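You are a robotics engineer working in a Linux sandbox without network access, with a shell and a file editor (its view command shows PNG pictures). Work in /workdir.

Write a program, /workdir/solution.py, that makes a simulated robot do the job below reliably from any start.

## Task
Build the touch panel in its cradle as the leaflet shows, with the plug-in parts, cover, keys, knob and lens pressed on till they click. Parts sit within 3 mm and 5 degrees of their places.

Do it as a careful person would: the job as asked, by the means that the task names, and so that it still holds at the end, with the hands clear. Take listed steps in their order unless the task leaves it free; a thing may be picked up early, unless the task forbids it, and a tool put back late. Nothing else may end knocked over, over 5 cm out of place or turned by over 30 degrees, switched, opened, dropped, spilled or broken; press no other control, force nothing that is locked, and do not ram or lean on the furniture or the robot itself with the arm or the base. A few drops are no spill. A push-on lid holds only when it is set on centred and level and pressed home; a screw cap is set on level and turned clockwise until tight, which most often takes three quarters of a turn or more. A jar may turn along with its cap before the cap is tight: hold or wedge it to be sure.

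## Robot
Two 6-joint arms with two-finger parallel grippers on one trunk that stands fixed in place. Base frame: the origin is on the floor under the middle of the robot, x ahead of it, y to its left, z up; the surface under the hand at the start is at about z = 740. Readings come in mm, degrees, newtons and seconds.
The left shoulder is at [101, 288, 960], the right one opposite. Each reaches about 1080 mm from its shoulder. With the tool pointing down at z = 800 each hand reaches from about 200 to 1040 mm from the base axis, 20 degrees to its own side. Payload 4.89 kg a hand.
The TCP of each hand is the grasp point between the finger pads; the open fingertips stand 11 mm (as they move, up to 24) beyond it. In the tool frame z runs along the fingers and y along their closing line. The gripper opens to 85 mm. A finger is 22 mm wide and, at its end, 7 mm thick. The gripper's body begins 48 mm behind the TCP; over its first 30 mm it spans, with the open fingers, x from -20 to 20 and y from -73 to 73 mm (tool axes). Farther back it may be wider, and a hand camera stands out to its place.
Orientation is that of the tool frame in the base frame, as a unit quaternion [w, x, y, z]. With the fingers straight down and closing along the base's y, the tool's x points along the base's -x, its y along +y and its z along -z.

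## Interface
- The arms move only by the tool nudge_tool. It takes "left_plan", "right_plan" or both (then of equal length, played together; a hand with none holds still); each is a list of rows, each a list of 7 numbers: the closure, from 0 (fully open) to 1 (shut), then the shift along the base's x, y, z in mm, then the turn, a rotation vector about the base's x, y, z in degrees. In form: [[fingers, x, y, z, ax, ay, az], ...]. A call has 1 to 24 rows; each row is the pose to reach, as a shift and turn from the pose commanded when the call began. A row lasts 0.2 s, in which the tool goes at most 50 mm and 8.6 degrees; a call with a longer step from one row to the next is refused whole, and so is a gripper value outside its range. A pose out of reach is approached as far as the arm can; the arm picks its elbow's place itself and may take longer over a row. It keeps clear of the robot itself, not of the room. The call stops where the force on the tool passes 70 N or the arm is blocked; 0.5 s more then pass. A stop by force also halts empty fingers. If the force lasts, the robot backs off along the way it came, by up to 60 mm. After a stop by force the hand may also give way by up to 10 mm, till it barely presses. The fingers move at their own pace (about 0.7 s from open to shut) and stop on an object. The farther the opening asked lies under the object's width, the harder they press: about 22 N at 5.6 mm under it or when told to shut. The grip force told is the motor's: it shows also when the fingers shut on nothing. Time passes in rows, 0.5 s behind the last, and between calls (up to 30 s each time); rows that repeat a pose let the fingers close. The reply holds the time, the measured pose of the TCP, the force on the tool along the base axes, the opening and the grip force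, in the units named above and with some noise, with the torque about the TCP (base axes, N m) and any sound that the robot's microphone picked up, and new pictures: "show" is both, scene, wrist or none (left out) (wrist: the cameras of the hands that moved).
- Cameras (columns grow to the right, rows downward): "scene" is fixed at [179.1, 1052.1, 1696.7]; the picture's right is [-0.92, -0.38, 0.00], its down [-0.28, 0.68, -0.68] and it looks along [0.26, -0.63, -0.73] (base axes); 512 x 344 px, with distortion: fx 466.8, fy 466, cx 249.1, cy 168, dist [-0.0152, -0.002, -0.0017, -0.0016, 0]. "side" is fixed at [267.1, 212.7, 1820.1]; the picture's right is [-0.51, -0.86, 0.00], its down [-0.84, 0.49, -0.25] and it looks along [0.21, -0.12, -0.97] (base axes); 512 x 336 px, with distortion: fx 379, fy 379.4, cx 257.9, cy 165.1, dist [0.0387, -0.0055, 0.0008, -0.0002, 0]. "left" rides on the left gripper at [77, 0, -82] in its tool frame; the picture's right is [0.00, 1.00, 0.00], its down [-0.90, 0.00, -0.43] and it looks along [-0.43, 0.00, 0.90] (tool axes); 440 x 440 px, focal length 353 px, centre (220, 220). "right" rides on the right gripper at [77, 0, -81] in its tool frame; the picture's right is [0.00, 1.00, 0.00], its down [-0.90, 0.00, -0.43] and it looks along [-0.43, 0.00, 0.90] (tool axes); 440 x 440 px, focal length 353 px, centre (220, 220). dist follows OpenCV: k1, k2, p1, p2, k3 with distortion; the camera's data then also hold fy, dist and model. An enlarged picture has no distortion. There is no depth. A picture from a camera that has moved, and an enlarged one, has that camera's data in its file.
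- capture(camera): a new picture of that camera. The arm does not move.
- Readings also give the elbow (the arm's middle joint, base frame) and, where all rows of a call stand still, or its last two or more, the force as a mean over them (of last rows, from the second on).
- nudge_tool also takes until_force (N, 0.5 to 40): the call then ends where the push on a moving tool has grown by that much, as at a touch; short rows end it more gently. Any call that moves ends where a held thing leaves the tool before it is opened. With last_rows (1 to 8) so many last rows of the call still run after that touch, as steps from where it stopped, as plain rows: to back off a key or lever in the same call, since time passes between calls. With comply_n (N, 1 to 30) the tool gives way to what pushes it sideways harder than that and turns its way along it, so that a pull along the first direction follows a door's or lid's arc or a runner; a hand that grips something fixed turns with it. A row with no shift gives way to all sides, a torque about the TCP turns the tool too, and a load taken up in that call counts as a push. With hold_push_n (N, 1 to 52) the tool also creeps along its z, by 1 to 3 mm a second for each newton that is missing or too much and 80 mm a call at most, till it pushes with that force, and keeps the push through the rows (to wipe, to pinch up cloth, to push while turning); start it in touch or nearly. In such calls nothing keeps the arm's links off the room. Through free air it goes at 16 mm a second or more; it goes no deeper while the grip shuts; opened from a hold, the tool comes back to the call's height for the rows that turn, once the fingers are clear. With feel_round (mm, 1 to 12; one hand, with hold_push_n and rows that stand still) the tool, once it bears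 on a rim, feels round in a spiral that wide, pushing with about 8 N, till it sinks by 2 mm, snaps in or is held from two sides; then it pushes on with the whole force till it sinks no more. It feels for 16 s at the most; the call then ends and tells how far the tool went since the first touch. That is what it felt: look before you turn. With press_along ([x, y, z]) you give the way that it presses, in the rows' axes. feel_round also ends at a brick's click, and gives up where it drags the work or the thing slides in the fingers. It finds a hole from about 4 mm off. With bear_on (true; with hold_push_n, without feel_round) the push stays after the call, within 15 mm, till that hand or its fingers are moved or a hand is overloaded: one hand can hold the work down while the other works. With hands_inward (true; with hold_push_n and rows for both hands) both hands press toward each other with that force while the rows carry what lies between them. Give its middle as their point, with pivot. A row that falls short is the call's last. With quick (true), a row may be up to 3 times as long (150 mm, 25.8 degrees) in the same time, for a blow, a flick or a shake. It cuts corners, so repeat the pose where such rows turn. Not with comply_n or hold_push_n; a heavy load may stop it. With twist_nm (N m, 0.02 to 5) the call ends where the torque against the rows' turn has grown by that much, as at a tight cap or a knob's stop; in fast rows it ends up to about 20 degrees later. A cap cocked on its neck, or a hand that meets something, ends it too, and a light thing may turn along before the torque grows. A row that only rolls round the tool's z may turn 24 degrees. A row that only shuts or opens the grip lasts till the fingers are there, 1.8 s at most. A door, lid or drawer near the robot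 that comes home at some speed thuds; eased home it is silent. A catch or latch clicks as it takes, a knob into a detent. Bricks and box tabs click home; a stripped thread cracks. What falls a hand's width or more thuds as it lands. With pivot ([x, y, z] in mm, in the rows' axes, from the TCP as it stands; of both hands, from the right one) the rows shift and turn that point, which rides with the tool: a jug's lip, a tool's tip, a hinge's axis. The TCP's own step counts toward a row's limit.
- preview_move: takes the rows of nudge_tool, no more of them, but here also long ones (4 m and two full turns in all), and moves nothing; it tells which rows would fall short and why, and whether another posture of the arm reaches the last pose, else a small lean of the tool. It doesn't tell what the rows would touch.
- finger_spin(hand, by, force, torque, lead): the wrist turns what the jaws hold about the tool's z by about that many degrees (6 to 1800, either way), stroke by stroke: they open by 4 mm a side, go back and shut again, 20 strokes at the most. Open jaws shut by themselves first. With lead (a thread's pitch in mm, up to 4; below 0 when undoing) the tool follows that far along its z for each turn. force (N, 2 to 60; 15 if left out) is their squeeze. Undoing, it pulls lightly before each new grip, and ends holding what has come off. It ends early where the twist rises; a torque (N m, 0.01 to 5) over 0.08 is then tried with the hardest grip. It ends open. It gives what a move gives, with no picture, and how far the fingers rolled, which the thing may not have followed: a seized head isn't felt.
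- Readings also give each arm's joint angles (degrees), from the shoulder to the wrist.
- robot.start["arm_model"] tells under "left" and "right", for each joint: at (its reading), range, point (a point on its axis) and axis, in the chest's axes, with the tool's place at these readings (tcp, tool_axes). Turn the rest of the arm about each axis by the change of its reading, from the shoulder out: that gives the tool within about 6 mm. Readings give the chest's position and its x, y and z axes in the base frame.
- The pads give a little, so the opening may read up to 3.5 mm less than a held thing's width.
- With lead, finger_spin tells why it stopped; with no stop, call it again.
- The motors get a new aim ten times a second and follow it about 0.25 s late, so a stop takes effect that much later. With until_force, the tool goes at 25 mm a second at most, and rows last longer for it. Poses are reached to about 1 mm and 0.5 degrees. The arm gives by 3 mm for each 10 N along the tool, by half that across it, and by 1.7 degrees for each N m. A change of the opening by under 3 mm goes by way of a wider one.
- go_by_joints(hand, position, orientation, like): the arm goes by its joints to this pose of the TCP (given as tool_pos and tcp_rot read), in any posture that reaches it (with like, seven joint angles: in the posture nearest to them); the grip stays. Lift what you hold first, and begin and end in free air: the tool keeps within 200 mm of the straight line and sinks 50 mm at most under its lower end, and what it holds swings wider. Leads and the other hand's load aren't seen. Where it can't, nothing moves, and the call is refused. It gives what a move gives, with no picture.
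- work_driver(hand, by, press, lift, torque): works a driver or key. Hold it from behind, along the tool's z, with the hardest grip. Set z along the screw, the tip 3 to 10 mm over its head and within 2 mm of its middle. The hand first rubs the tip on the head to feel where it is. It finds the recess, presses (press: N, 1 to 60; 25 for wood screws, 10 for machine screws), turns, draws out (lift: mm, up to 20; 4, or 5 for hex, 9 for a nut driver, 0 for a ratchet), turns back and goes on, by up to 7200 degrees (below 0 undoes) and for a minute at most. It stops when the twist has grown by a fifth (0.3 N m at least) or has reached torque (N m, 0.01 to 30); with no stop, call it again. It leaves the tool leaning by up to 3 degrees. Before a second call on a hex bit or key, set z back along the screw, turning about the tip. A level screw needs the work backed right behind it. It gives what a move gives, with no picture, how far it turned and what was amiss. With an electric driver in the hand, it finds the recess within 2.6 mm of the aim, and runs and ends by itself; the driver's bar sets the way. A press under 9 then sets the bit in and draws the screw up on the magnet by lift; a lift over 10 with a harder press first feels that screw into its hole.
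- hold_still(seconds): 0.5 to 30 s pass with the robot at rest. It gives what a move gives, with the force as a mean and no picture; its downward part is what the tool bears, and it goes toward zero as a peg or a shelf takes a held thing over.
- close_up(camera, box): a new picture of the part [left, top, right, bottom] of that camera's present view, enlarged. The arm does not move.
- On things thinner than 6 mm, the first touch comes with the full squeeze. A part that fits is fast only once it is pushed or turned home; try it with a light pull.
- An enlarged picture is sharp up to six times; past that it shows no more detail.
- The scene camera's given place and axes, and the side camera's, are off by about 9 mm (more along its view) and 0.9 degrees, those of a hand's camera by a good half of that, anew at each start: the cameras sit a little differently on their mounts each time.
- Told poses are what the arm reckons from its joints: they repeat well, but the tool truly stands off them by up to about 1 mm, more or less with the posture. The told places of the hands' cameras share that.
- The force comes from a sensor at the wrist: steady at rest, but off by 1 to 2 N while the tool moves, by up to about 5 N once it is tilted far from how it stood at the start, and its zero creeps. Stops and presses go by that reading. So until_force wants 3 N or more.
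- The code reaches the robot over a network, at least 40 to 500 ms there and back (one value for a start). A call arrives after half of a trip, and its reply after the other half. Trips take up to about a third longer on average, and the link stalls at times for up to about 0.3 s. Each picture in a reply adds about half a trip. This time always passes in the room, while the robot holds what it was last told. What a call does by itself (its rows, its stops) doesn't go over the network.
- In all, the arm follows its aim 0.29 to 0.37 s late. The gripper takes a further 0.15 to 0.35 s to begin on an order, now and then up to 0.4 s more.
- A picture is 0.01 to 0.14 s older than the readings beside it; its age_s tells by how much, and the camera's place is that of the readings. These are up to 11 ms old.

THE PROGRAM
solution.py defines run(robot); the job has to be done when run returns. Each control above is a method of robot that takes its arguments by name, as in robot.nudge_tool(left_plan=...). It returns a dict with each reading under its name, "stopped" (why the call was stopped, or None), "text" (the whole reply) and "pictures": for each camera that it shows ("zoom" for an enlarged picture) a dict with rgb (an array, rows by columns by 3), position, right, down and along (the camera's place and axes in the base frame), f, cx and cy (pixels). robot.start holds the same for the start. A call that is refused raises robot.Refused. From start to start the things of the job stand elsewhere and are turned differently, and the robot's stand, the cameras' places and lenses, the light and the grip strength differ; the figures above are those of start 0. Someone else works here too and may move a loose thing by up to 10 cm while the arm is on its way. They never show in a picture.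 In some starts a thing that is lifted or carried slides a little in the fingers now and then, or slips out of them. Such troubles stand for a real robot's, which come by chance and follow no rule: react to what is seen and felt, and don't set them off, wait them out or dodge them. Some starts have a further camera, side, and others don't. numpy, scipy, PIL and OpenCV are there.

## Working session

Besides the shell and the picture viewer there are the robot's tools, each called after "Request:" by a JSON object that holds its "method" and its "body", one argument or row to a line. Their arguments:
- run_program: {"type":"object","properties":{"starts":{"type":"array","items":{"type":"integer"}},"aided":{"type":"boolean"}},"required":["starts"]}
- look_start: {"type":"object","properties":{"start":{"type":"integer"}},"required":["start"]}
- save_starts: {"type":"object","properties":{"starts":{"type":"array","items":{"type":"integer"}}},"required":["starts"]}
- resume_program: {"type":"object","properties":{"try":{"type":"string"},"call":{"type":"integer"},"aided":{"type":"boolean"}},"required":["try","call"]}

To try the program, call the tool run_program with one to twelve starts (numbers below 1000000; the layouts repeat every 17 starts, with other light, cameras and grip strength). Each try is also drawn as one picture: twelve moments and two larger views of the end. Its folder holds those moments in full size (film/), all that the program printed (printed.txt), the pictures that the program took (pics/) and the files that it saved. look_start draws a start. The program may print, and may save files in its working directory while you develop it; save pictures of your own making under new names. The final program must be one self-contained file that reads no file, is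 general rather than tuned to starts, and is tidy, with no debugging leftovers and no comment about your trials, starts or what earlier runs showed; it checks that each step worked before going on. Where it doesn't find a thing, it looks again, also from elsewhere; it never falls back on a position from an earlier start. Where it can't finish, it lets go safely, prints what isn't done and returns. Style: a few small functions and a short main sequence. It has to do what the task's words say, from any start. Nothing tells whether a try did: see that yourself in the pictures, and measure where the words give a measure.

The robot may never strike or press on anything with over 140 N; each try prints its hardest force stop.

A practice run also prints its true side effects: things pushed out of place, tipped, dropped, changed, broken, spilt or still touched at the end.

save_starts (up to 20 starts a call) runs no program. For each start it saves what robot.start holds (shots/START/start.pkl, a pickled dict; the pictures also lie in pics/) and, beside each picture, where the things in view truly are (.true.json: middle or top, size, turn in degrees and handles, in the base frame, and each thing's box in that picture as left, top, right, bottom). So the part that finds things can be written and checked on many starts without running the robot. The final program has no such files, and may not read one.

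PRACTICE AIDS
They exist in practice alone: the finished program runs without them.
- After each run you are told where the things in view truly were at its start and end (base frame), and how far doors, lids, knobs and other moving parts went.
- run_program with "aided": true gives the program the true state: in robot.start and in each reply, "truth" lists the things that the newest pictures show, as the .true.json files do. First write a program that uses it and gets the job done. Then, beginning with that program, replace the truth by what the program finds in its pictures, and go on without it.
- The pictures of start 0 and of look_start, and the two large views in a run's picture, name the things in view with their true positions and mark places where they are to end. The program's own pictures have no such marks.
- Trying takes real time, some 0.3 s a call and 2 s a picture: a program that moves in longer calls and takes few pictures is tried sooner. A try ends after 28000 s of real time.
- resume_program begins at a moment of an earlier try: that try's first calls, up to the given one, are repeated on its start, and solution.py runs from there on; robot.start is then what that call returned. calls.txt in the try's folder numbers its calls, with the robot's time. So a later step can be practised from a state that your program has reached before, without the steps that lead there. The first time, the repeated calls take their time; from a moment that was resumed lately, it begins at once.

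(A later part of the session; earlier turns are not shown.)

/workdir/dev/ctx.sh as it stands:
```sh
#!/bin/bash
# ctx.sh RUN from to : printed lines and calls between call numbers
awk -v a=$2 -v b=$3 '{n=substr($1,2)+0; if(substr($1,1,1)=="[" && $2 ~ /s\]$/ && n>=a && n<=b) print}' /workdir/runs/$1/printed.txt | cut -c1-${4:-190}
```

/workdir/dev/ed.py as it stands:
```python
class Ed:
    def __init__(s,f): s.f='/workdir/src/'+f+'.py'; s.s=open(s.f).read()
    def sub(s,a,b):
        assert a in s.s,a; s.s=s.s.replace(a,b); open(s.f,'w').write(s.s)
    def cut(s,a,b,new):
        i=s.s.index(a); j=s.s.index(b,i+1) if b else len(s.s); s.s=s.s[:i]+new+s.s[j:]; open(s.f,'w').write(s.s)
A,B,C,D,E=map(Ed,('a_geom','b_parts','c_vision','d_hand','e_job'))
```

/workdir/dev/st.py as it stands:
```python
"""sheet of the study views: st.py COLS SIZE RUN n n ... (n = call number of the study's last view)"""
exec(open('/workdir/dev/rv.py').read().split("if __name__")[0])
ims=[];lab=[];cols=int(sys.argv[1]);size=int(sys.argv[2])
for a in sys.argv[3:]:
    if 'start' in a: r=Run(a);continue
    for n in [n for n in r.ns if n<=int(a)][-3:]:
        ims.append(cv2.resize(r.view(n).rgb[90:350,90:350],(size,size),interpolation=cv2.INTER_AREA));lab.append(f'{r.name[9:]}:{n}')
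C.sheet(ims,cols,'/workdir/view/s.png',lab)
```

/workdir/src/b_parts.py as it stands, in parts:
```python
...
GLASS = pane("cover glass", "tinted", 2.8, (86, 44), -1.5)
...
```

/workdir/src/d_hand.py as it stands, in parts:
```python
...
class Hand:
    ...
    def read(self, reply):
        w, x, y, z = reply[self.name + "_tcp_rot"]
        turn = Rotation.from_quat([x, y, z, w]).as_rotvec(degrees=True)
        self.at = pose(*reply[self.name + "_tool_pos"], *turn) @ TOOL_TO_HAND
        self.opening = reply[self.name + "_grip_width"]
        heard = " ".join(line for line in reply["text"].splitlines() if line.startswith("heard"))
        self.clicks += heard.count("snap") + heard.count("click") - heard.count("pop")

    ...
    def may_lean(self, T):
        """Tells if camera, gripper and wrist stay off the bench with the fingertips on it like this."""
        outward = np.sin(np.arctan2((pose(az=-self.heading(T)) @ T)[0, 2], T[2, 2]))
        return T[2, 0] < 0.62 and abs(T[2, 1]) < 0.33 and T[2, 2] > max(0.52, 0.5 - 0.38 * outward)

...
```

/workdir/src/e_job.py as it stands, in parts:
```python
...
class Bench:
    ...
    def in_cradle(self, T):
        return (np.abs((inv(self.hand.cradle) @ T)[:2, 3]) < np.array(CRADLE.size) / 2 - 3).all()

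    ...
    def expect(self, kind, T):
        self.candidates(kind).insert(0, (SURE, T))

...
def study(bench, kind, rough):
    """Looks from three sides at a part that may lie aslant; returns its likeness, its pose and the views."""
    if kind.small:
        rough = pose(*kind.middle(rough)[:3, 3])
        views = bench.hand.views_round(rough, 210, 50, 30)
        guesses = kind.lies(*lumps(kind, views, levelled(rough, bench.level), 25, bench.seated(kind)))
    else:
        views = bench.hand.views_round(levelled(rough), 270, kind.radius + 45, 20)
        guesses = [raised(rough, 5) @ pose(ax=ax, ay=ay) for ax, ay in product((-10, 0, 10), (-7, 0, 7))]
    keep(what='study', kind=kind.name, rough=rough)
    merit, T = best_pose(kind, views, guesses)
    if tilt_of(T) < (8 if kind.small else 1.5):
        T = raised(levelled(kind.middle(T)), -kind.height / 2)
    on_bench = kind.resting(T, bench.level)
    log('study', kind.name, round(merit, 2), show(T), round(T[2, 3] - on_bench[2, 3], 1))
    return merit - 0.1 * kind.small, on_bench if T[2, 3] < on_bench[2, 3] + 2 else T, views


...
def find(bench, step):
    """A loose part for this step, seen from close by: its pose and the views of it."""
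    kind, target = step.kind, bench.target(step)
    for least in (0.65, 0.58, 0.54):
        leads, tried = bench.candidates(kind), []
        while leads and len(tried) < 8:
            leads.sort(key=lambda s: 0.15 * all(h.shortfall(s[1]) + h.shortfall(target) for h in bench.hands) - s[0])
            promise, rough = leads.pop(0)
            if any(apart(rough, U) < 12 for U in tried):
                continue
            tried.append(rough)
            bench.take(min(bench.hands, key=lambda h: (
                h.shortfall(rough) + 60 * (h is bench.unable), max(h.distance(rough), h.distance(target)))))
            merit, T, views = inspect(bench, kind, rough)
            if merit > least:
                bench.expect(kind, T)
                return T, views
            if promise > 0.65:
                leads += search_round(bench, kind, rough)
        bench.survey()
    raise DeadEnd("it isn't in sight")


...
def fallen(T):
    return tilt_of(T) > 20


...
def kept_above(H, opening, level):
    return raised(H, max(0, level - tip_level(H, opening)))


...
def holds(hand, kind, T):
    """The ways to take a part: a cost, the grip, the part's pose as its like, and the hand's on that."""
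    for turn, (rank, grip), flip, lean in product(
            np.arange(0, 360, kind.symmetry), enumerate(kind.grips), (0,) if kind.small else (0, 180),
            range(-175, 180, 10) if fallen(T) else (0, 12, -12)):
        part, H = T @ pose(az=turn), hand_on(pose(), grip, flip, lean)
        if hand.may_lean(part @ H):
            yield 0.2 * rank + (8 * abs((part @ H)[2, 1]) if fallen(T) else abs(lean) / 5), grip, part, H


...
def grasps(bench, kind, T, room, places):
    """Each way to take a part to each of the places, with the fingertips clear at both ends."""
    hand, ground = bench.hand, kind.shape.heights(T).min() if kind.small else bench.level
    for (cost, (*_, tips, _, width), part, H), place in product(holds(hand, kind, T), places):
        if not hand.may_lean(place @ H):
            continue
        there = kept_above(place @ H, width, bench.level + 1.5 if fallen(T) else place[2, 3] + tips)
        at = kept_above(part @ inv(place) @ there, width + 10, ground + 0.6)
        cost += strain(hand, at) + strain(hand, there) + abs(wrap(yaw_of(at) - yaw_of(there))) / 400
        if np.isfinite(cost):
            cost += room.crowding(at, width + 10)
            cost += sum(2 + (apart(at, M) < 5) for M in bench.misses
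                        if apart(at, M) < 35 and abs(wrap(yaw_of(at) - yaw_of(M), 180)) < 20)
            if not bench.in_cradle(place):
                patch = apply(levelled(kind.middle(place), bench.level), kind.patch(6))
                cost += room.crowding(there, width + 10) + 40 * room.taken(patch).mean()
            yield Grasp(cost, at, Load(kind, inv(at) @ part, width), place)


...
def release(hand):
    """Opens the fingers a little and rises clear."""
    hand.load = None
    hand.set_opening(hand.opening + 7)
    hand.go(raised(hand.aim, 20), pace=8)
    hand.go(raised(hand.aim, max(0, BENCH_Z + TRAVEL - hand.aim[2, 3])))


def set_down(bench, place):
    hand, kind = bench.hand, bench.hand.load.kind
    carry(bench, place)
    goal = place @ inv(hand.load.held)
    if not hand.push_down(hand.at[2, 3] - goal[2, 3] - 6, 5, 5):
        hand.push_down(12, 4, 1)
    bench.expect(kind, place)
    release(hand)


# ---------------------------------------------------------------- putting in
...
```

Request:
{"method": "run_program", "body": {
  "starts": [12],
  "aided": true
}}

```text
start 12: the program ran to its end; ended at 112 s after 265 calls; force stops 0; side effects: none; picture: runs/019_start12/film.png
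truly, at the start (base frame, mm): back shell middle [526.0, 301.0, 761.0], turned -83.0 degrees; circuit board middle [388.0, 283.0, 747.0], turned -94.0 degrees; spacer middle [318.0, 416.0, 751.0], turned -80.0 degrees; spacer middle [312.0, -69.0, 751.0], turned -134.0 degrees; spacer middle [277.0, 220.0, 751.0], turned 127.0 degrees; spacer middle [593.0, 77.0, 751.0], turned 155.0 degrees; display carrier middle [366.0, -191.0, 746.0], turned -89.0 degrees; display module middle [490.0, 450.0, 751.0], turned 0.0 degrees; cover glass middle [529.0, -346.0, 749.0], turned -1.0 degrees; relay middle [312.0, 14.0, 748.0], turned -152.0 degrees; relay middle [239.0, -181.0, 748.0], turned 57.0 degrees; terminal block middle [292.0, 65.0, 748.0], turned -130.0 degrees; buzzer middle [601.0, -9.0, 747.0], turned -21.0 degrees; front cover middle [511.0, -204.0, 768.0], turned -98.0 degrees; green key cap middle [323.0, -304.0, 748.0], turned 99.0 degrees; yellow key cap middle [249.0, -315.0, 748.0], turned -58.0 degrees
truly, at the end (base frame, mm): back shell middle [526.0, 301.0, 761.0], turned -83.0 degrees; circuit board middle [388.0, 283.0, 747.0], turned -94.0 degrees; spacer middle [318.0, 416.0, 751.0], turned -80.0 degrees; spacer middle [312.0, -69.0, 751.0], turned -134.0 degrees; spacer middle [277.0, 220.0, 751.0], turned 127.0 degrees; spacer middle [593.0, 77.0, 751.0], turned 155.0 degrees; display carrier middle [366.0, -191.0, 746.0], turned -89.0 degrees; display module middle [490.0, 450.0, 751.0], turned 0.0 degrees; cover glass middle [529.0, -346.0, 749.0], turned -1.0 degrees; relay middle [312.0, 14.0, 748.0], turned -152.0 degrees; relay middle [239.0, -181.0, 748.0], turned 57.0 degrees; terminal block middle [292.0, 65.0, 748.0], turned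 -130.0 degrees; buzzer middle [601.0, -9.0, 747.0], turned -21.0 degrees; front cover middle [511.0, -204.0, 768.0], turned -98.0 degrees; green key cap middle [323.0, -304.0, 748.0], turned 99.0 degrees; yellow key cap middle [249.0, -315.0, 748.0], turned -58.0 degrees
rm:22', 'other arm:21', 'other arm:59', 'other arm:68', 'other arm:57', 'other arm:96', 'other arm:39']
L (0, -450, 320) None 0 ['ok', 'ok', 'ok', 'ok', 'ok', 'other arm:16', 'other arm:30']
L (0, -450, 320) None 12 ['ok', 'ok', 'ok', 'ok', 'ok', 'other arm:17', 'other arm:8']
L (0, -450, 320) None 25 ['ok', 'ok', 'ok', 'ok', 'ok', 'other arm:6', 'ok']
[265 108s] real 70 cpu 2
                                                                                                                                                                                                                                                                                                                                                                                                                                                                                                                                                                                                                                                                                                                                                                                                                                                                                                                                                                                                                                                                                                                                                                                                                                                                                                                                                                                                                                                                                                                                                                                                                                                                                                                                                                                                                   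                                                                                                                                                                                                                                                                                                                                                                 [265] real 70 cpu 2
```

```bash
cd /workdir && grep -E "^(bases|R |L )" runs/019_start12/printed.txt | sed "s/'//g; s/other arm/OA/g" | cut -c1-190
```

```text
bases [ 59.9 419.9] [  59.9 -420.1]
R (249, -316) lean 0 ["ots body:72", "ots body:88", "ots body:61", "ots body:88", "ots body:86", "ots body:88", "ots body:86", "ots body:88", "ots body:86", "ots body:88"]
R (249, -316) lean 12 ["ots body:40", "ots body:40", "ots body:13", "ots body:13", ok, "ots body:3", "ots body:22", "ots body:23", "ots body:59", "ots body:59"]
R (249, -316) lean 25 [ok, ok, ok, ok, ok, ok, ok, ok, ok, ok]
R (249, -316) lean 35 [ok, ok, ok, ok, ok, ok, ok, ok, ok, ok]
R (249, -316) lean 45 [ok, ok, ok, shoulder):5, ok, ok, ok, ok, ok, ok]
R (249, -316) lean 55 [ok, ok, ok, shoulder):9, ok, ok, ok, ok, ok, ok]
R (239, -181) lean 0 [ok, ok, ok, ok, ok, ok, ok, ok, ok, ok]
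R (239, -181) lean 12 [ok, ok, ok, shoulder):5, ok, ok, ok, ok, ok, ok]
R (239, -181) lean 25 [ok, ok, ok, shoulder):8, ok, ok, ok, ok, "ots body:7", "ots body:7"]
R (239, -181) lean 35 [ok, ok, ok, shoulder):7, ok, ok, ok, ok, "ots body:15", "ots body:14"]
R (239, -181) lean 45 [ok, ok, ok, shoulder):12, ok, ok, ok, ok, "ots body:22", "ots body:22"]
R (239, -181) lean 55 [ok, ok, ok, shoulder):14, ok, ok, ok, ok, "ots body:31", "ots body:31"]
L (330, -270, 320) None 0 [OA:77, OA:77, OA:78, OA:87, OA:70, OA:107, OA:120]
L (330, -270, 320) None 12 [OA:52, OA:52, OA:65, OA:76, OA:67, OA:106, OA:116]
L (330, -270, 320) None 25 [OA:22, OA:21, OA:57, OA:68, OA:57, OA:96, OA:38]
L (100, -450, 320) None 0 [OA:20, OA:23, OA:21, OA:28, OA:28, OA:41, OA:61]
L (100, -450, 320) None 12 [OA:7, OA:7, OA:3, OA:20, OA:11, OA:44, OA:56]
L (100, -450, 320) None 25 [ok, ok, ok, OA:14, ok, OA:40, ok]
L (450, -400, 320) None 0 [OA:75, OA:75, OA:78, OA:87, OA:67, OA:104, OA:118]
L (450, -400, 320) None 12 [OA:52, OA:51, OA:70, OA:78, OA:59, OA:102, OA:113]
L (450, -400, 320) None 25 [OA:22, OA:20, OA:61, OA:67, OA:50, OA:93, OA:96]
L (550, 0, 320) None 0 [ok, ok, ok, ok, OA:60, ok, ok]
L (550, 0, 320) None 12 [ok, ok, ok, ok, ok, ok, ok]
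L (550, 0, 320) None 25 [ok, ok, ok, ok, ok, ok, ok]
L (330, -270, 520) None 0 [OA:77, OA:77, OA:78, OA:87, OA:70, OA:107, OA:120]
L (330, -270, 520) None 12 [OA:53, OA:53, OA:67, OA:78, OA:67, OA:106, OA:116]
L (330, -270, 520) None 25 [OA:22, OA:21, OA:59, OA:68, OA:57, OA:96, OA:39]
L (0, -450, 320) None 0 [ok, ok, ok, ok, ok, OA:16, OA:30]
L (0, -450, 320) None 12 [ok, ok, ok, ok, ok, OA:17, OA:8]
L (0, -450, 320) None 25 [ok, ok, ok, ok, ok, OA:6, ok]
```

```bash
cd /workdir && dev/ctx.sh 018_start3 484 830 150 | grep -v "poses\|search" | head -70; python3 dev/st.py 3 420 018_start3 454 498
```

```text
[489 722s] inspect cover glass [(0.57, [478.2, -436.0])]
[501 735s] study cover glass 0.63 (478.4 -436.5 744.9 yaw 167.5 tilt 9.4) -0.2
[513 755s] leads cover glass [(0.83, [480.0, -438.0]), (0.57, [545.0, -280.0]), (0.31, [613.0, -290.0]), (0.28, [630.0, -294.0])]
[517 766s] inspect cover glass []
[526 781s] leads cover glass [(0.24, [545.0, 387.0]), (0.24, [762.0, 676.0]), (0.22, [234.0, 494.0]), (0.22, [846.0, 676.0])]
[530 791s] inspect cover glass [(0.29, [629.5, -291.1]), (0.22, [567.2, -317.6]), (0.11, [551.6, -259.8])]
[539 805s] study cover glass 0.22 (575.1 -312.4 761.5 yaw 171.0 tilt 11.4) 15.8
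[542 815s] inspect cover glass [(0.41, [606.3, -288.6]), (0.13, [559.6, -305.4]), (0.09, [574.6, -204.4])]
[554 828s] study cover glass 0.24 (617.2 -295.0 753.7 yaw 81.1 tilt 6.5) 10.1
[558 844s] inspect cover glass []
[561 847s] inspect cover glass []
[565 854s] inspect cover glass [(0.31, [617.6, -296.4]), (0.29, [728.9, -229.6]), (0.26, [612.1, -185.7])]
[574 868s] study cover glass 0.16 (615.4 -293.0 755.5 yaw 79.8 tilt 6.3) 10.5
[578 885s] inspect cover glass []
[600 918s] leads cover glass [(0.7, [483.0, -441.0]), (0.53, [481.0, 81.0]), (0.49, [694.0, 56.0]), (0.46, [539.0, 78.0]), (0.43, [555.0, -205.0]), (0
[604 932s] inspect cover glass [(0.56, [479.5, -437.6])]
[613 946s] study cover glass 0.68 (478.1 -436.4 744.9 yaw 167.6 tilt 8.4) 0.5
[614 946s] grasp right 0.63 (466.0 -436.5 764.2 yaw -12.4 tilt 8.4) (523.9 0.3 812.7 yaw 89.9 tilt 0.1) 54 0
[642 956s] SETBACK it can't be drawn clear
[648 966s] inspect cover glass [(0.57, [478.0, -436.0])]
[660 979s] study cover glass 0.63 (478.5 -436.3 744.7 yaw 167.5 tilt 9.4) -0.3
[672 1000s] leads cover glass [(0.78, [481.0, -438.0]), (0.55, [545.0, -280.0]), (0.28, [636.0, -295.0]), (0.27, [613.0, -290.0])]
[675 1006s] inspect cover glass [(0.34, [610.8, -289.3]), (0.32, [618.6, -240.5]), (0.13, [564.6, -305.0])]
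[686 1022s] study cover glass 0.28 (609.3 -291.9 761.1 yaw 80.7 tilt 2.0) 19.6
[690 1040s] inspect cover glass [(0.34, [697.7, 18.7]), (0.21, [711.5, 95.5])]
[700 1056s] study cover glass 0.33 (698.0 8.8 747.3 yaw 96.0 tilt 9.6) 2.6
[704 1073s] inspect cover glass [(0.25, [640.1, -211.6]), (0.24, [591.0, -187.4]), (0.12, [553.0, -257.6])]
[713 1086s] study cover glass 0.2 (597.4 -186.4 760.1 yaw 171.5 tilt 7.6) 13.6
[717 1102s] inspect cover glass [(0.24, [473.9, 675.8]), (0.21, [362.0, 675.7])]
[726 1116s] study cover glass 0.17 (352.5 676.1 737.5 yaw -0.1 tilt 2.4) -3.8
[730 1133s] inspect cover glass [(0.27, [544.3, -278.7]), (0.26, [632.6, -292.2]), (0.08, [554.4, -239.1])]
[739 1147s] study cover glass 0.18 (551.9 -282.5 758.0 yaw 80.7 tilt 0.0) 17.9
[743 1162s] inspect cover glass [(0.23, [568.2, 675.6]), (0.18, [630.9, 676.0]), (0.01, [485.7, 690.6])]
[752 1177s] study cover glass 0.18 (578.2 676.2 736.5 yaw -0.1 tilt 0.0) -3.5
[755 1187s] inspect cover glass [(0.18, [719.0, 676.3]), (0.18, [627.0, 676.4])]
[777 1219s] leads cover glass [(0.77, [491.0, -445.0]), (0.75, [479.0, -436.0]), (0.59, [458.0, 61.0]), (0.55, [496.0, 83.0]), (0.48, [461.0, -63.0]),
[781 1234s] inspect cover glass [(0.56, [479.2, -437.2])]
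[790 1249s] study cover glass 0.68 (478.3 -436.3 744.7 yaw 167.6 tilt 8.5) 0.3
[791 1249s] grasp right 0.63 (466.1 -436.5 764.2 yaw -12.4 tilt 8.5) (523.8 0.3 812.8 yaw 89.9 tilt 0.1) 54 0
[819 1259s] SETBACK it can't be drawn clear
[825 1269s] inspect cover glass [(0.56, [478.1, -436.1])]
```

View /workdir/view/s.png

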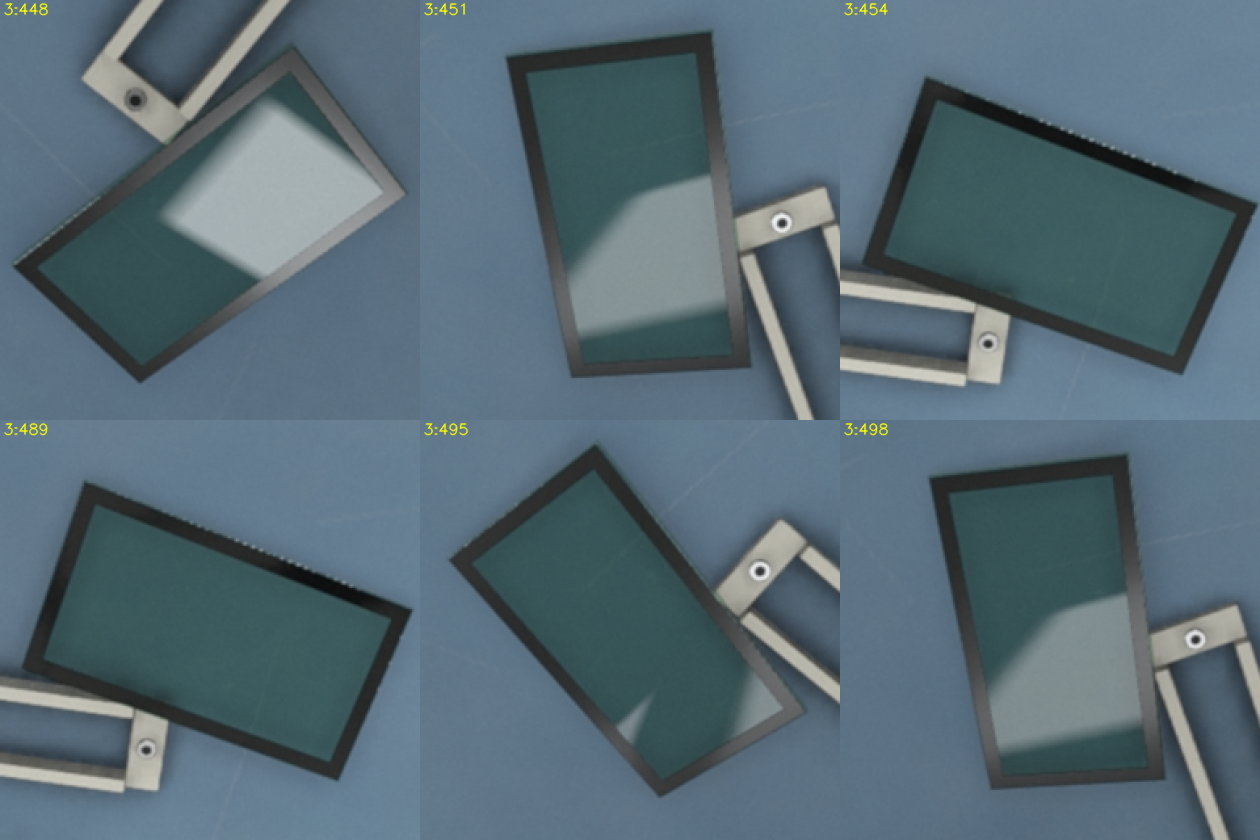

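```bash
cd /workdir && for k in "display module" "cover glass"; do echo $k; grep -h "study $k" runs/018*/printed.txt | awk '{print $6}' | sort -n | tr '\n' ' '; echo; done; cat dev/tum.py dev/rv.py; grep -h "inspect" runs/018*/printed.txt | grep -v "glass\|display module" | sed -E 's/^\[[^]]*\] inspect ([a-z ]*) \[\(([0-9.]*).*/\1 \2/' | grep -v "^\[" | sort | awk '{v=$NF; $NF=""; a[$0]=a[$0]" "v} END{for(k in a) print k, a[k]}' | cut -c1-200
```

```text
display module
0.79 0.83 0.83 0.86 0.86 0.87 0.87 0.88 0.88 0.88 0.88 0.88 0.94 0.94 0.97 
cover glass
0.0 0.0 0.0 0.05 0.09 0.14 0.14 0.15 0.16 0.16 0.16 0.16 0.16 0.16 0.16 0.17 0.17 0.17 0.17 0.17 0.18 0.18 0.18 0.18 0.18 0.19 0.2 0.2 0.22 0.22 0.22 0.22 0.23 0.23 0.24 0.24 0.25 0.27 0.27 0.27 0.27 0.28 0.28 0.32 0.33 0.33 0.34 0.37 0.61 0.62 0.63 0.63 0.63 0.63 0.63 0.63 0.63 0.65 0.66 0.67 0.68 0.68 0.68 0.68 0.69 0.69 0.69 0.69 0.72 0.73 0.74 0.75 0.75 0.75 0.75 0.75 0.75 0.76 0.76 0.76 0.77 0.77 0.78 0.78 0.78 0.78 0.78 0.8 0.8 0.81 0.81 0.81 0.82 0.82 0.84 0.9 
exec(open('/workdir/dev/rv.py').read().split("if __name__")[0])
def log(*a): print('  ',*a[1:])
for a in sys.argv[1:]:
    if 'start' in a: r=Run(a);continue
    n=int(a);vs=[r.view(k) for k in [m for m in r.ns if m<=n][-3:]]
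    k=[k for k in r.keep if k['n']==n][0];kind=KINDS[k['kind']];t=time.time();print(r.name[9:],n,end='')
    m,T=best_pose(kind,vs,kind.lies(*lumps(kind,vs,levelled(k['rough'],740),25,[])))
"""offline access to the views of a run, by call number"""
import glob,sys,time,pickle,json
sys.path.insert(0,'/workdir/dev')
for f in('a_geom','b_parts','c_vision','d_hand','e_job'): exec(compile(open(f'/workdir/src/{f}.py').read(),f,'exec'))
import cam as C
np.set_printoptions(suppress=True, linewidth=200, legacy='1.25')
def log(*a): pass
def keep(**k): pass
def show(T): return f"({T[0,3]:.1f} {T[1,3]:.1f} {T[2,3]:.1f} yaw {yaw_of(T):.1f} tilt {tilt_of(T):.1f})"
KINDS={k.name:k for k in [CRADLE]+[s.kind for s in STEPS]}
class FH: pass
class Run:
    def __init__(s,name):
        s.name=name;s.dir=f'/workdir/runs/{name}';s.m=pickle.load(open(s.dir+'/meta.pkl','rb'));s.keep=s.m.pop('keep',[])
        fs=sorted((f for f in glob.glob(s.dir+'/pics/*.png') if '/000_' not in f),key=lambda f:int(f.split('/')[-1].split('_')[0]))
        s.ns=[n for n in s.m if n];fs=fs[len(fs)-len(s.ns):];assert len(fs)==len(s.ns),(len(fs),len(s.ns));s.f=dict(zip(s.ns,fs))
    def view(s,n):
        m=s.m[n];h=FH();h.__dict__.update(m);h.load=None;h.name=m['hand'];v=View(h,C.load(s.f[n]));v.n=n;return v
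    def between(s,a,b): return [n for n in s.ns if a<=n<=b]
def overlay(v,shape,T,im=None,col=(255,0,0),others=()):
    im=v.rgb.copy() if im is None else im
    for u,w in v.edges(shape,T,others)[1].round().astype(int): im[w:w+2,u:u+2]=col
    return im
if __name__=='__main__':
    ims=[];lab=[];cols=int(sys.argv[1]);size=int(sys.argv[2])
    for a in sys.argv[3:]:
        if 'start' in a: r=Run(a);continue
        lo,hi=(a.split('-')*2)[:2]
        for n in r.between(int(lo),int(hi)): ims.append(cv2.resize(r.view(n).rgb,(size,size),interpolation=cv2.INTER_AREA));lab.append(f'{r.name[9:]}:{n}')
    C.sheet(ims,cols,'/workdir/view/s.png',lab)
spacer   0.36 0.39 0.92 0.92 0.93 0.93 0.94 0.95 0.95 0.95 0.95 0.95 0.95 0.96 0.96 0.96 0.96 0.97 0.97 0.97 0.97 0.97 0.97 0.97 0.97 0.97 0.97 0.97 0.97 0.97 0.98 0.98 0.98 0.98 0.98 0.98 0.98 0.98 0
relay   0.88 0.9 0.91 0.91 0.92 0.93 0.93 0.93 0.94 0.94 0.94 0.95 0.97 0.97 0.97 0.98 0.98 0.99 0.99 0.99 1.0 1.0 1.0
buzzer   0.92 0.93 0.94 0.95 0.95 0.95 0.95 0.95 0.95 0.96 0.97 0.98
yellow key cap   0.59 0.78 0.79 0.79 0.81 0.81 0.82 0.82 0.83 0.83 0.83 0.84 0.84 0.85 0.85 0.89 0.9 0.93
red key cap   0.49 0.49 0.77 0.82 0.87 0.87 0.91 0.92 0.93 0.96
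terminal block   0.9 0.92 0.94 0.94 0.95 0.96 0.97 0.98 0.99 1.0 1.0 1.0 1.0
lens   0.8 0.82 0.83 0.83 0.83 0.85 0.86 0.88
green key cap   0.83 0.89 0.89 0.93 0.96 0.96 0.97 0.97 0.98
display carrier   0.81 0.9 0.91 0.91 0.92 0.92 0.92 0.92 0.92 0.93 0.93 0.93 0.93
circuit board   0.84 0.85 0.88 0.88 0.9 0.91 0.91 0.93 0.94 0.94 0.96 0.96
front cover   0.86 0.86 0.88 0.88 0.92 0.93 0.96 0.96 0.97 0.97
back shell   0.54 0.83 0.84 0.85 0.86 0.87 0.88 0.89 0.89 0.89 0.89 0.89 0.9
knob   0.86 0.88 0.89 0.9 0.91 0.92 0.94 0.96
blue key cap   0.86 0.89 0.89 0.9 0.95 0.96 0.98 0.98
```

```bash
cd /workdir && python3 - <<'P'
exec(open('dev/ed.py').read())
E.sub("else (0, 12, -12)):","else (0, 12, -12, 25, -25, 38, -38)):")
E.sub("""        if not hand.may_lean(place @ H):
            continue
        there = kept_above(place @ H, width, bench.level + 1.5 if fallen(T) else place[2, 3] + tips)
""","""        to_seat = bench.in_cradle(place)
        if not hand.may_lean(place @ H) or to_seat and fallen(place @ H):
            continue
        there = kept_above(place @ H, width, place[2, 3] + tips if to_seat else bench.level + min(tips, 1.5))
""")
E.sub("            if not bench.in_cradle(place):\n                patch","            if not to_seat:\n                patch")
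E.sub("60 * (h is bench.unable)","150 * (h is bench.unable)")
E.sub("""    bench.expect(kind, place)
    release(hand)
""","""    bench.expect(kind, place)
    bench.misses, bench.unable = [], None
    release(hand)
""")
E.sub("""    return merit - 0.1 * kind.small, on_bench""","""    merit += 0.1 if kind is GLASS else -0.1 * kind.small
    return merit, on_bench""")
P
dev/ctx.sh 018_start8 335 430 170 | grep -v "poses\|held\|settled\|host"; dev/ctx.sh 018_start8 560 590 170
```

```text
[336 475s] gripped 11.2 12 [ 1.02 -0.46 -0.75 -0.01 -0.11  0.06]
[337 475s] ref [-0.33 -0.17 -0.   -0.    0.   -0.  ] 0.84
[348 490s] down 5 [-0.69  0.08 -0.47  0.22  0.12  0.1 ] 0
[354 497s] CHECK spacer [-0.45  0.72  0.76 -0.13 -0.22 -0.  ] 0.92 0.92
[354 497s] ===== display carrier
[354 497s] leads display carrier [(0.89, [552.0, -98.0]), (0.3, [613.0, 91.0]), (0.28, [628.0, 81.0]), (0.28, [619.0, 374.0]), (0.26, [615.0, 212.0]), (0.2, [616.0, 242.0
[357 507s] inspect display carrier [(0.81, [551.7, -97.6])]
[358 507s] grasp left 0.36 (518.4 -99.4 768.5 yaw -78.3 tilt 0.0) (578.6 154.4 811.4 yaw -89.7 tilt 0.0) 14 0
[360 512s] hover [ 0.26  0.26 -0.12 -0.    0.    0.04] 0.93 0.78
[361 515s] touch [ 0.7 -0.8 -6.  -0.1 -0.5 -0.1]
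[362 516s] SETBACK something is in the way of the fingers
[368 522s] inspect display carrier [(0.92, [538.7, -125.4])]
[369 522s] grasp left 2.35 (505.4 -127.2 768.6 yaw -78.1 tilt 0.0) (578.6 154.4 811.4 yaw -89.7 tilt 0.0) 14 0
[371 525s] hover [ 0.04  0.59 -0.17 -0.   -0.    0.02] 0.92 0.79
[373 530s] gripped 13.9 14 [ 0.97 -0.33  0.53 -0.39 -0.12  0.08]
[374 530s] ref [-0.5   0.61 -0.   -0.01 -0.    0.76] 0.48
[383 545s] down 5 [-0.01 -0.05  0.43 -0.01 -0.26  0.05] 0
[389 551s] CHECK display carrier [ 0.23 -0.06  0.19 -0.23  0.32 -0.51] 0.86 0.51
[389 551s] ===== display module
[389 551s] leads display module [(0.92, [660.0, 597.0]), (0.54, [680.0, -48.0]), (0.48, [697.0, -528.0]), (0.45, [646.0, 231.0]), (0.42, [658.0, 331.0]), (0.41, [918.0, -
[392 561s] inspect display module [(0.91, [659.2, 597.5])]
[401 572s] study display module 0.88 (659.1 597.3 740.8 yaw 170.3 tilt 0.0) 1.0
[405 572s] grasp left 2.54 (671.0 595.2 760.5 yaw -9.7 tilt 0.0) (626.0 173.4 806.5 yaw 89.8 tilt 0.0) 54 3
[409 586s] hover [-0.39  0.2   0.3  -0.   -0.   -0.11] 0.88 0.82
[410 590s] touch [-0.3 -0.1 -5.3 -0.  -0.1  0.1]
[411 591s] SETBACK something is in the way of the fingers
[417 596s] inspect display module [(0.86, [659.1, 597.2])]
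[426 609s] study display module 0.88 (659.4 597.3 740.6 yaw 170.2 tilt 0.0) 0.7
[429 609s] grasp left 5.4 (671.2 595.2 760.5 yaw -9.8 tilt 0.0) (626.0 173.4 806.5 yaw 89.8 tilt 0.0) 54 2
[562 837s] settled [ 0.42 -0.04 44.75  0.06 -0.31  0.33]
[564 843s]    >> heard: pop
[564 843s] down 5 [-0.98 -0.04  5.55  0.29 -0.31  0.33] -1
[565 845s]    >> heard: snap
[565 845s] down 8 [-0.78 -0.34  0.95  0.29  0.04  0.22] 0
[566 848s] down 12 [-0.78 -0.04  0.75  0.29  0.15  0.22] 0
[567 850s] down 18 [-0.78 -0.04  0.75  0.17  0.15  0.11] 0
[568 852s]    >> heard: pop
[569 852s] held [([-0.4, -0.7, -0.4, -0.2, 0.1, 0.1], 0.85), ([-0.4, -0.7, -0.4, -0.3, 0.1, 0.1], 0.86)]
[569 852s] host [-0.26 -0.17  0.    0.   -0.   -0.09] 0.7 174
[570 854s] settled [ 0.13 -0.15 43.73 -0.07 -0.31  0.06]
[572 860s] down 5 [-0.67 -0.25  3.03  0.16  0.15  0.06] 0
[573 862s]    >> heard: snap
[573 862s] down 8 [-0.77 -0.15  0.33  0.04  0.15  0.06] 1
[574 864s]    >> heard: pop
[579 868s] CHECK front cover [ 0.4  -0.02  1.91  0.12  0.11 -0.09] 0.92 0.91
[579 868s] SECURE front cover 0
[586 880s] down 5 [ 0.04  0.4  -0.94  0.06  0.2   0.03] 0
[587 882s] down 8 [-0.26  0.2  -0.84  0.06  0.2   0.03] 0
[588 885s] down 12 [-0.16  0.2  -0.84  0.06  0.2   0.03] 0
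[589 888s]    >> heard: snap
[589 888s] down 18 [-0.46  0.4  -1.54  0.06  0.2   0.03] 1
```

```bash
cd /workdir && sed -n 562,576p runs/018_start8/calls_full.txt | cut -c1-330; sed -n 585,592p runs/018_start8/calls_full.txt | cut -c1-330; grep -c "pop" runs/018*/calls_full.txt; for s in 1 2 4 6 7 12 14 16; do echo $s; awk '/===== front cover/,/===== green/' runs/018_start$s/printed.txt | grep " down \|CHECK\|heard" | cut -c1-150; done
```

```text
562 837.3 nudge_tool right 2 [1.0, -0.62, 0.04, 0.15, -0.06, -0.15, 0.24] {} -> [619.9, 113.1, 869.8] [-0.2, -0.9, -4.0] 4.0 41.1 []
563 841.2 nudge_tool right 16 [1.0, 0.0, 0.0, -38.0, -0.0, -0.0, 0.0] {'until_force': 5} -> [618.6, 113.3, 831.9] [-0.6, -0.8, -2.8] 4.0 41.5 []
564 842.9 nudge_tool right 14 [1.0, 0.0, 0.0, -13.35, 0.0, 0.0, 0.0] {'until_force': 5} -> [618.5, 113.1, 830.6] [0.2, -0.8, 0.0] 4.0 41.5 ['heard: pop', "stopped in row 6 (right hand): the force on the tool changed by as much as was asked; the commanded pose now lies on the row's line, as far along as the tool got"]
565 845.4 nudge_tool right 14 [1.0, 0.0, 0.0, -13.55, 0.0, 0.0, 0.0] {'until_force': 8} -> [618.7, 112.8, 826.0] [-0.5, -0.2, -1.4] 4.0 40.9 ['heard: snap', "stopped in row 9 (right hand): the force on the tool changed by as much as was asked; the commanded pose now lies on the row's line, as far along as the tool got"]
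566 847.8 nudge_tool right 11 [1.0, 0.0, 0.0, -10.95, 0.0, 0.0, 0.0] {'until_force': 12} -> [618.7, 113.1, 825.8] [0.0, -0.7, -1.8] 4.0 41.5 ["stopped in row 9 (right hand): the force on the tool changed by as much as was asked; the commanded pose now lies on the row's line, as far along as the tool got"]
567 850.5 nudge_tool right 14 [1.0, 0.0, 0.0, -13.75, 0.0, 0.0, 0.0] {'until_force': 18} -> [618.7, 113.1, 825.8] [-0.4, 0.0, -0.9] 4.0 42.0 ["stopped in row 11 (right hand): the force on the tool changed by as much as was asked; the commanded pose now lies on the row's line, as far along as the tool got"]
568 852.4 nudge_tool right 6 [1.0, -0.87, -0.77, 46.25, -0.0, 0.19, 0.34] {} -> [618.2, 112.5, 872.0] [0.0, -0.5, -0.9] 4.0 41.2 ['heard: pop']
569 852.4 capture  0  {'camera': 'right'} -> ['taken']
570 854.0 nudge_tool right 2 [1.0, 1.37, 0.15, -2.43, -0.39, -0.03, -0.63] {} -> [619.7, 112.5, 869.3] [-0.6, -0.6, -0.1] 4.0 42.0 []
571 857.9 nudge_tool right 16 [1.0, 0.0, 0.0, -38.0, -0.0, -0.0, 0.0] {'until_force': 5} -> [619.9, 112.2, 831.6] [-0.2, -0.5, -0.3] 4.0 41.4 []
572 859.7 nudge_tool right 13 [1.0, 0.0, 0.0, -12.53, -0.0, 0.0, 0.0] {'until_force': 5} -> [618.9, 112.4, 828.6] [-1.2, 0.2, -0.3] 4.0 41.4 ["stopped in row 6 (right hand): the force on the tool changed by as much as was asked; the commanded pose now lies on the row's line, as far along as the tool got"]
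573 862.0 nudge_tool right 12 [1.0, 0.0, 0.0, -11.03, -0.0, 0.0, 0.0] {'until_force': 8} -> [618.8, 112.5, 825.9] [-1.2, 0.0, 0.5] 4.0 41.7 ['heard: snap', "stopped in row 8 (right hand): the force on the tool changed by as much as was asked; the commanded pose now lies on the row's line, as far along as the tool got"]
574 863.5 nudge_tool right 3 [0.87, 0.0, 0.0, 0.0, 0.0, 0.0, 0.0] {} -> [619.6, 111.9, 825.8] [0.0, -0.6, 1.4] 10.8 0.2 ['heard: pop']
575 864.8 nudge_tool right 3 [0.87, 0.0, 0.0, 20.0, -0.0, 0.0, 0.0] {} -> [620.1, 112.5, 846.2] [-0.2, -0.3, 0.1] 10.8 0.0 []
576 865.8 nudge_tool right 1 [0.87, 0.0, 0.0, 29.1, -0.0, 0.0, 0.0] {} -> [619.7, 112.0, 875.1] [-0.2, 0.0, 0.0] 10.8 0.1 []
585 878.5 nudge_tool right 16 [1.0, 0.0, 0.0, -38.0, 0.0, 0.0, 0.0] {'until_force': 5} -> [653.4, 150.3, 826.8] [-0.9, 0.2, 2.3] 4.0 41.2 ["stopped in row 3 (right hand): the force on the tool changed by as much as was asked; the commanded pose now lies on the row's line, as far along as the tool got"]
586 880.2 nudge_tool right 6 [1.0, 0.0, 0.0, -5.56, 0.0, 0.0, 0.0] {'until_force': 5} -> [653.3, 150.4, 826.8] [-0.5, -0.1, 2.0] 4.0 41.2 ["stopped in row 5 (right hand): the force on the tool changed by as much as was asked; the commanded pose now lies on the row's line, as far along as the tool got"]
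587 882.2 nudge_tool right 8 [1.0, 0.0, 0.0, -7.06, 0.0, 0.0, 0.0] {'until_force': 8} -> [653.0, 150.2, 826.9] [-1.1, -0.2, 2.5] 4.0 41.5 ["stopped in row 7 (right hand): the force on the tool changed by as much as was asked; the commanded pose now lies on the row's line, as far along as the tool got"]
588 884.6 nudge_tool right 10 [1.0, 0.0, 0.0, -9.16, 0.0, 0.0, 0.0] {'until_force': 12} -> [653.1, 150.2, 826.9] [-0.8, -0.4, 2.1] 4.0 41.1 ["stopped in row 9 (right hand): the force on the tool changed by as much as was asked; the commanded pose now lies on the row's line, as far along as the tool got"]
589 887.5 nudge_tool right 13 [1.0, 0.0, 0.0, -12.16, 0.0, 0.0, 0.0] {'until_force': 18} -> [652.8, 150.4, 826.2] [-3.0, 1.1, 2.1] 4.0 41.5 ['heard: snap', "stopped in row 11 (right hand): the force on the tool changed by as much as was asked; the commanded pose now lies on the row's line, as far along as the tool got"]
590 889.2 nudge_tool right 3 [0.87, 0.0, 0.0, 0.0, 0.0, 0.0, 0.0] {} -> [653.9, 150.3, 825.9] [-0.8, -0.5, 0.3] 10.8 0.1 []
591 890.5 nudge_tool right 3 [0.87, 0.0, 0.0, 20.0, 0.0, 0.0, 0.0] {} -> [654.0, 150.0, 845.4] [-0.3, -0.5, 0.1] 10.8 0.1 []
592 891.4 nudge_tool right 1 [0.87, 0.0, 0.0, 28.8, 0.0, 0.0, 0.0] {} -> [653.6, 149.8, 874.0] [-0.8, -0.3, 0.1] 10.8 0.1 []
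runs/018_start1/calls_full.txt:1
runs/018_start11/calls_full.txt:0
runs/018_start12/calls_full.txt:0
runs/018_start14/calls_full.txt:0
runs/018_start15/calls_full.txt:0
runs/018_start16/calls_full.txt:0
runs/018_start2/calls_full.txt:0
runs/018_start3/calls_full.txt:0
runs/018_start4/calls_full.txt:0
runs/018_start6/calls_full.txt:0
runs/018_start7/calls_full.txt:0
runs/018_start8/calls_full.txt:3
1
[537 1010s] down 5 [-0.05 -0.12  1.67  0.15 -0.02  0.12] 0
[538 1013s] down 8 [-0.15 -0.22  1.47  0.15 -0.02  0.12] 0
[539 1015s] down 12 [-0.05  0.28  0.77  0.15  0.09  0.12] 0
[540 1018s] down 18 [-0.05  0.28  0.67  0.15 -0.02  0.12] 0
[541 1020s]    >> heard: snap
[548 1033s] down 5 [ 0.05 -0.11  4.96  0.56 -0.11 -0.04] 0
[549 1036s] down 8 [-0.25 -0.41  0.56  0.45  0.11  0.19] 0
[550 1038s]    >> heard: pop
[550 1038s] down 12 [-0.25 -0.31  1.36  0.56  0.23 -0.04] -1
[551 1041s] down 18 [-0.15 -0.31  1.26  0.56  0.23 -0.04] -1
[559 1056s] down 5 [-0.21 -0.29  3.59  0.04  0.22  0.13] 0
[560 1059s]    >> heard: snap
[560 1059s] down 8 [-0.61  0.11  0.69  0.04  0.22  0.13] 1
[566 1066s] CHECK front cover [ 0.33 -0.2   0.19 -0.01  0.17  0.09] 0.9 0.89
2
[525 855s] down 5 [0.6  0.27 1.18 0.02 0.09 0.11] 0
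[526 857s]    >> heard: snap
[526 857s] down 8 [ 0.3   0.17 -0.02  0.02  0.09  0.11] 1
[532 863s] CHECK front cover [-0.36 -0.45  0.55 -0.12  0.07 -0.07] 0.9 0.88
4
[512 740s]    >> heard: snap
[512 740s] down 5 [ 0.18 -0.09  0.36 -0.13  0.08  0.08] 1
[518 746s] CHECK front cover [ 0.17 -0.06  0.27  0.21  0.14  0.29] 0.9 0.88
6
[680 1371s]    >> heard: snap
[680 1371s] down 5 [-0.18  0.13  0.44 -0.07  0.02 -0.23] 1
[686 1379s] CHECK front cover [ 0.67 -0.06  0.41 -0.01  0.03 -0.15] 0.89 0.88
7
[466 853s]    >> heard: snap
[466 853s] down 5 [ 0.14 -0.38  0.58  0.2   0.08  0.42] 1
[472 860s] CHECK front cover [-0.6  -0.57  0.54  0.1   0.17  0.15] 0.89 0.87
12
[576 928s]    >> heard: snap
[576 928s] down 5 [ 0.07 -0.35  0.34  0.26  0.07  0.01] 1
[582 934s] CHECK front cover [ 0.52 -0.2   0.03  0.06  0.16 -0.06] 0.93 0.92
14
[508 914s]    >> heard: snap
[508 914s] down 5 [ 0.07  0.11  0.11  0.04 -0.03  0.05] 1
[514 921s] CHECK front cover [-1.01  0.8   0.39  0.12  0.08  0.07] 0.9 0.87
16
[458 669s]    >> heard: snap
[458 669s] down 5 [-0.7  -0.14 -0.32  0.06 -0.09 -0.34] 1
[464 674s] CHECK front cover [ 0.16 -0.11  0.3  -0.03  0.01 -0.16] 0.91 0.89
```

```bash
cd /workdir && for s in 8 1; do grep -E "=====|heard" runs/018_start$s/printed.txt | sed -E 's/ +/ /g; s/ [0-9]+s\]/]/; s/>> heard://; s/=====/|/' | tr '\n' ' '; echo; echo; done; sed -n 535,562p runs/018_start1/calls_full.txt | sed 's/stopped in row \([0-9]*\).*asked[^"]*"/TOUCH\1/; s/nudge_tool //' | cut -c1-200; grep -h heard runs/018*/calls_full.txt | grep -o "heard[^']*" | sort | uniq -c
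```

```text
[72] | back shell [98] | circuit board [123] | buzzer [145]  snap [151] | terminal block [194]  snap [200] | relay [221]  snap [227] | relay [246]  snap [252] | spacer [277] | spacer [303] | spacer [328] | spacer [354] | display carrier [389] | display module [495] | cover glass [531] | front cover [557]  snap [564]  pop [565]  snap [568]  pop [573]  snap [574]  pop [589]  snap [592] | green key cap [613]  snap [619] | yellow key cap [638]  snap [644] | blue key cap [685]  snap [691] | red key cap [793]  snap [799] | lens [854]  snap [860] | knob [879]  snap 

[71] | back shell [100] | circuit board [128] | buzzer [147]  snap [153] | terminal block [176]  snap [182] | relay [253]  snap [259] | relay [288]  snap [294] | spacer [321] | spacer [351] | spacer [380] | spacer [409] | display carrier [435] | display module [479] | cover glass [516] | front cover [541]  snap [550]  pop [560]  snap [566] | green key cap [590]  snap [596] | yellow key cap [615]  snap [621] | blue key cap [639]  snap [645] | red key cap [664]  snap [670] | lens [694]  snap [700] | knob [723]  snap 

535 1003.9 right 2 [1.0, 0.35, -0.18, 0.33, 0.31, 0.14, 0.34] {} -> [617.8, -37.1, 870.0] [-0.4, 0.5, -0.3] 3.8 39.1 []
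536 1008.1 right 16 [1.0, 0.0, 0.0, -38.0, 0.0, 0.0, -0.0] {'until_force': 5} -> [618.5, -37.2, 831.9] [-0.1, 0.2, -0.2] 3.8 39.2 []
537 1010.5 right 13 [1.0, 0.0, 0.0, -12.37, 0.0, -0.0, 0.0] {'until_force': 5} -> [618.0, -37.3, 827.7] [-0.2, 0.5, 2.1] 3.8 39.6 ["TOUCH8]
538 1012.8 right 10 [1.0, 0.0, 0.0, -9.67, 0.0, -0.0, 0.0] {'until_force': 8} -> [617.9, -37.4, 827.5] [-0.3, 0.5, 2.5] 3.8 39.2 ["TOUCH7]
539 1015.3 right 12 [1.0, 0.0, 0.0, -11.47, 0.0, -0.0, 0.0] {'until_force': 12} -> [618.0, -36.9, 826.8] [-0.1, 0.6, 1.7] 3.8 39.3 ["TOUCH8]
540 1018.2 right 14 [1.0, 0.0, 0.0, -13.77, 0.0, -0.0, 0.0] {'until_force': 18} -> [618.0, -36.9, 826.7] [-0.2, 0.2, 1.9] 3.8 39.6 ["TOUCH10]
541 1020.4 right 6 [1.0, -0.83, -0.62, 46.32, 0.02, -0.41, -0.12] {} -> [617.5, -37.7, 872.7] [-0.4, -0.2, -4.3] 3.8 39.3 ['heard: snap']
542 1020.4 capture  0  {'camera': 'right'} -> ['taken']
543 1022.6 right 2 [1.0, 0.55, 0.11, -2.16, 0.47, -0.0, -0.41] {} -> [618.6, -38.1, 870.1] [-0.5, 0.1, -3.8] 3.8 39.1 []
544 1023.9 right 2 [1.0, -0.55, 0.51, 0.44, -0.56, -0.0, 0.15] {} -> [617.6, -37.2, 871.2] [-0.3, 0.4, -4.1] 3.8 38.8 []
545 1025.3 right 2 [1.0, 0.45, -0.39, -0.66, 0.01, -0.0, 0.16] {} -> [618.0, -37.4, 870.0] [-0.4, 0.0, -3.9] 3.8 39.0 []
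546 1026.7 right 2 [1.0, 0.05, -0.19, 0.54, 0.36, 0.11, -0.3] {} -> [618.3, -37.5, 870.6] [-0.4, 0.3, -4.1] 3.8 39.3 []
547 1030.8 right 16 [1.0, 0.0, 0.0, -38.0, -0.0, 0.0, 0.0] {'until_force': 5} -> [618.7, -37.8, 833.4] [-1.4, -0.1, -2.6] 3.8 39.4 []
548 1032.8 right 14 [1.0, 0.0, 0.0, -13.36, -0.0, 0.0, 0.0] {'until_force': 5} -> [618.1, -37.7, 831.5] [-1.3, 0.4, -2.0] 3.8 39.0 ["TOUCH6]
549 1035.5 right 13 [1.0, 0.0, 0.0, -12.96, -0.0, 0.0, 0.0] {'until_force': 8} -> [617.8, -38.0, 827.1] [-0.3, 1.2, -4.0] 3.8 38.8 ["TOUCH9]
550 1038.0 right 11 [1.0, 0.0, 0.0, -10.56, -0.0, 0.0, 0.0] {'until_force': 12} -> [617.8, -37.9, 827.9] [-1.1, 0.5, 0.8] 3.8 39.4 ['heard: pop', "TOUCH8]
551 1041.1 right 15 [1.0, 0.0, 0.0, -14.36, -0.0, 0.0, 0.0] {'until_force': 18} -> [617.9, -37.9, 827.8] [-1.4, 0.4, 0.8] 3.8 39.1 ["TOUCH12]
552 1043.3 right 6 [1.0, -0.55, -0.14, 45.74, -0.01, -0.25, 0.24] {} -> [617.9, -38.0, 872.3] [-0.5, 0.1, -0.9] 3.8 38.8 []
553 1043.3 capture  0  {'camera': 'right'} -> ['taken']
554 1045.7 right 2 [1.0, 0.91, 0.29, -1.89, -0.38, 0.35, 0.21] {} -> [618.7, -37.8, 870.5] [-0.7, 0.0, -0.6] 3.8 39.2 []
555 1047.1 right 2 [1.0, 0.11, 0.09, -0.09, 0.31, -0.1, -0.24] {} -> [618.8, -36.9, 870.3] [-0.7, 0.0, -0.6] 3.8 39.1 []
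556 1048.5 right 2 [1.0, 0.01, -0.81, 0.11, -0.15, 0.24, 0.33] {} -> [618.7, -38.2, 869.7] [-0.4, 0.4, -0.4] 3.8 38.7 []
557 1049.9 right 2 [1.0, 0.11, 0.49, 0.71, -0.04, -0.22, -0.25] {} -> [618.7, -37.9, 870.6] [-0.1, 0.2, -0.4] 3.8 39.1 []
558 1054.1 right 16 [1.0, 0.0, 0.0, -38.0, -0.0, 0.0, 0.0] {'until_force': 5} -> [619.3, -38.2, 833.2] [-0.5, 0.1, -0.4] 3.8 39.8 []
559 1056.3 right 14 [1.0, 0.0, 0.0, -13.29, -0.0, 0.0, 0.0] {'until_force': 5} -> [618.6, -38.0, 830.0] [-0.6, 0.4, 0.8] 3.8 39.2 ["TOUCH7]
560 1058.6 right 12 [1.0, 0.0, 0.0, -11.59, -0.0, 0.0, 0.0] {'until_force': 8} -> [618.2, -37.6, 827.1] [-4.2, -0.3, 2.2] 3.8 39.5 ['heard: snap', "TOUCH7]
561 1061.4 right 3 [0.87, 0.0, 0.0, 0.0, 0.0, 0.0, 0.0] {} -> [618.0, -37.4, 826.7] [-0.7, 0.0, 0.6] 10.9 0.1 []
562 1063.0 right 3 [0.87, 0.0, 0.0, 20.0, -0.0, 0.0, 0.0] {} -> [619.0, -37.6, 847.4] [-0.5, 0.1, 0.5] 10.9 0.1 []
      4 heard: pop
    110 heard: snap
```

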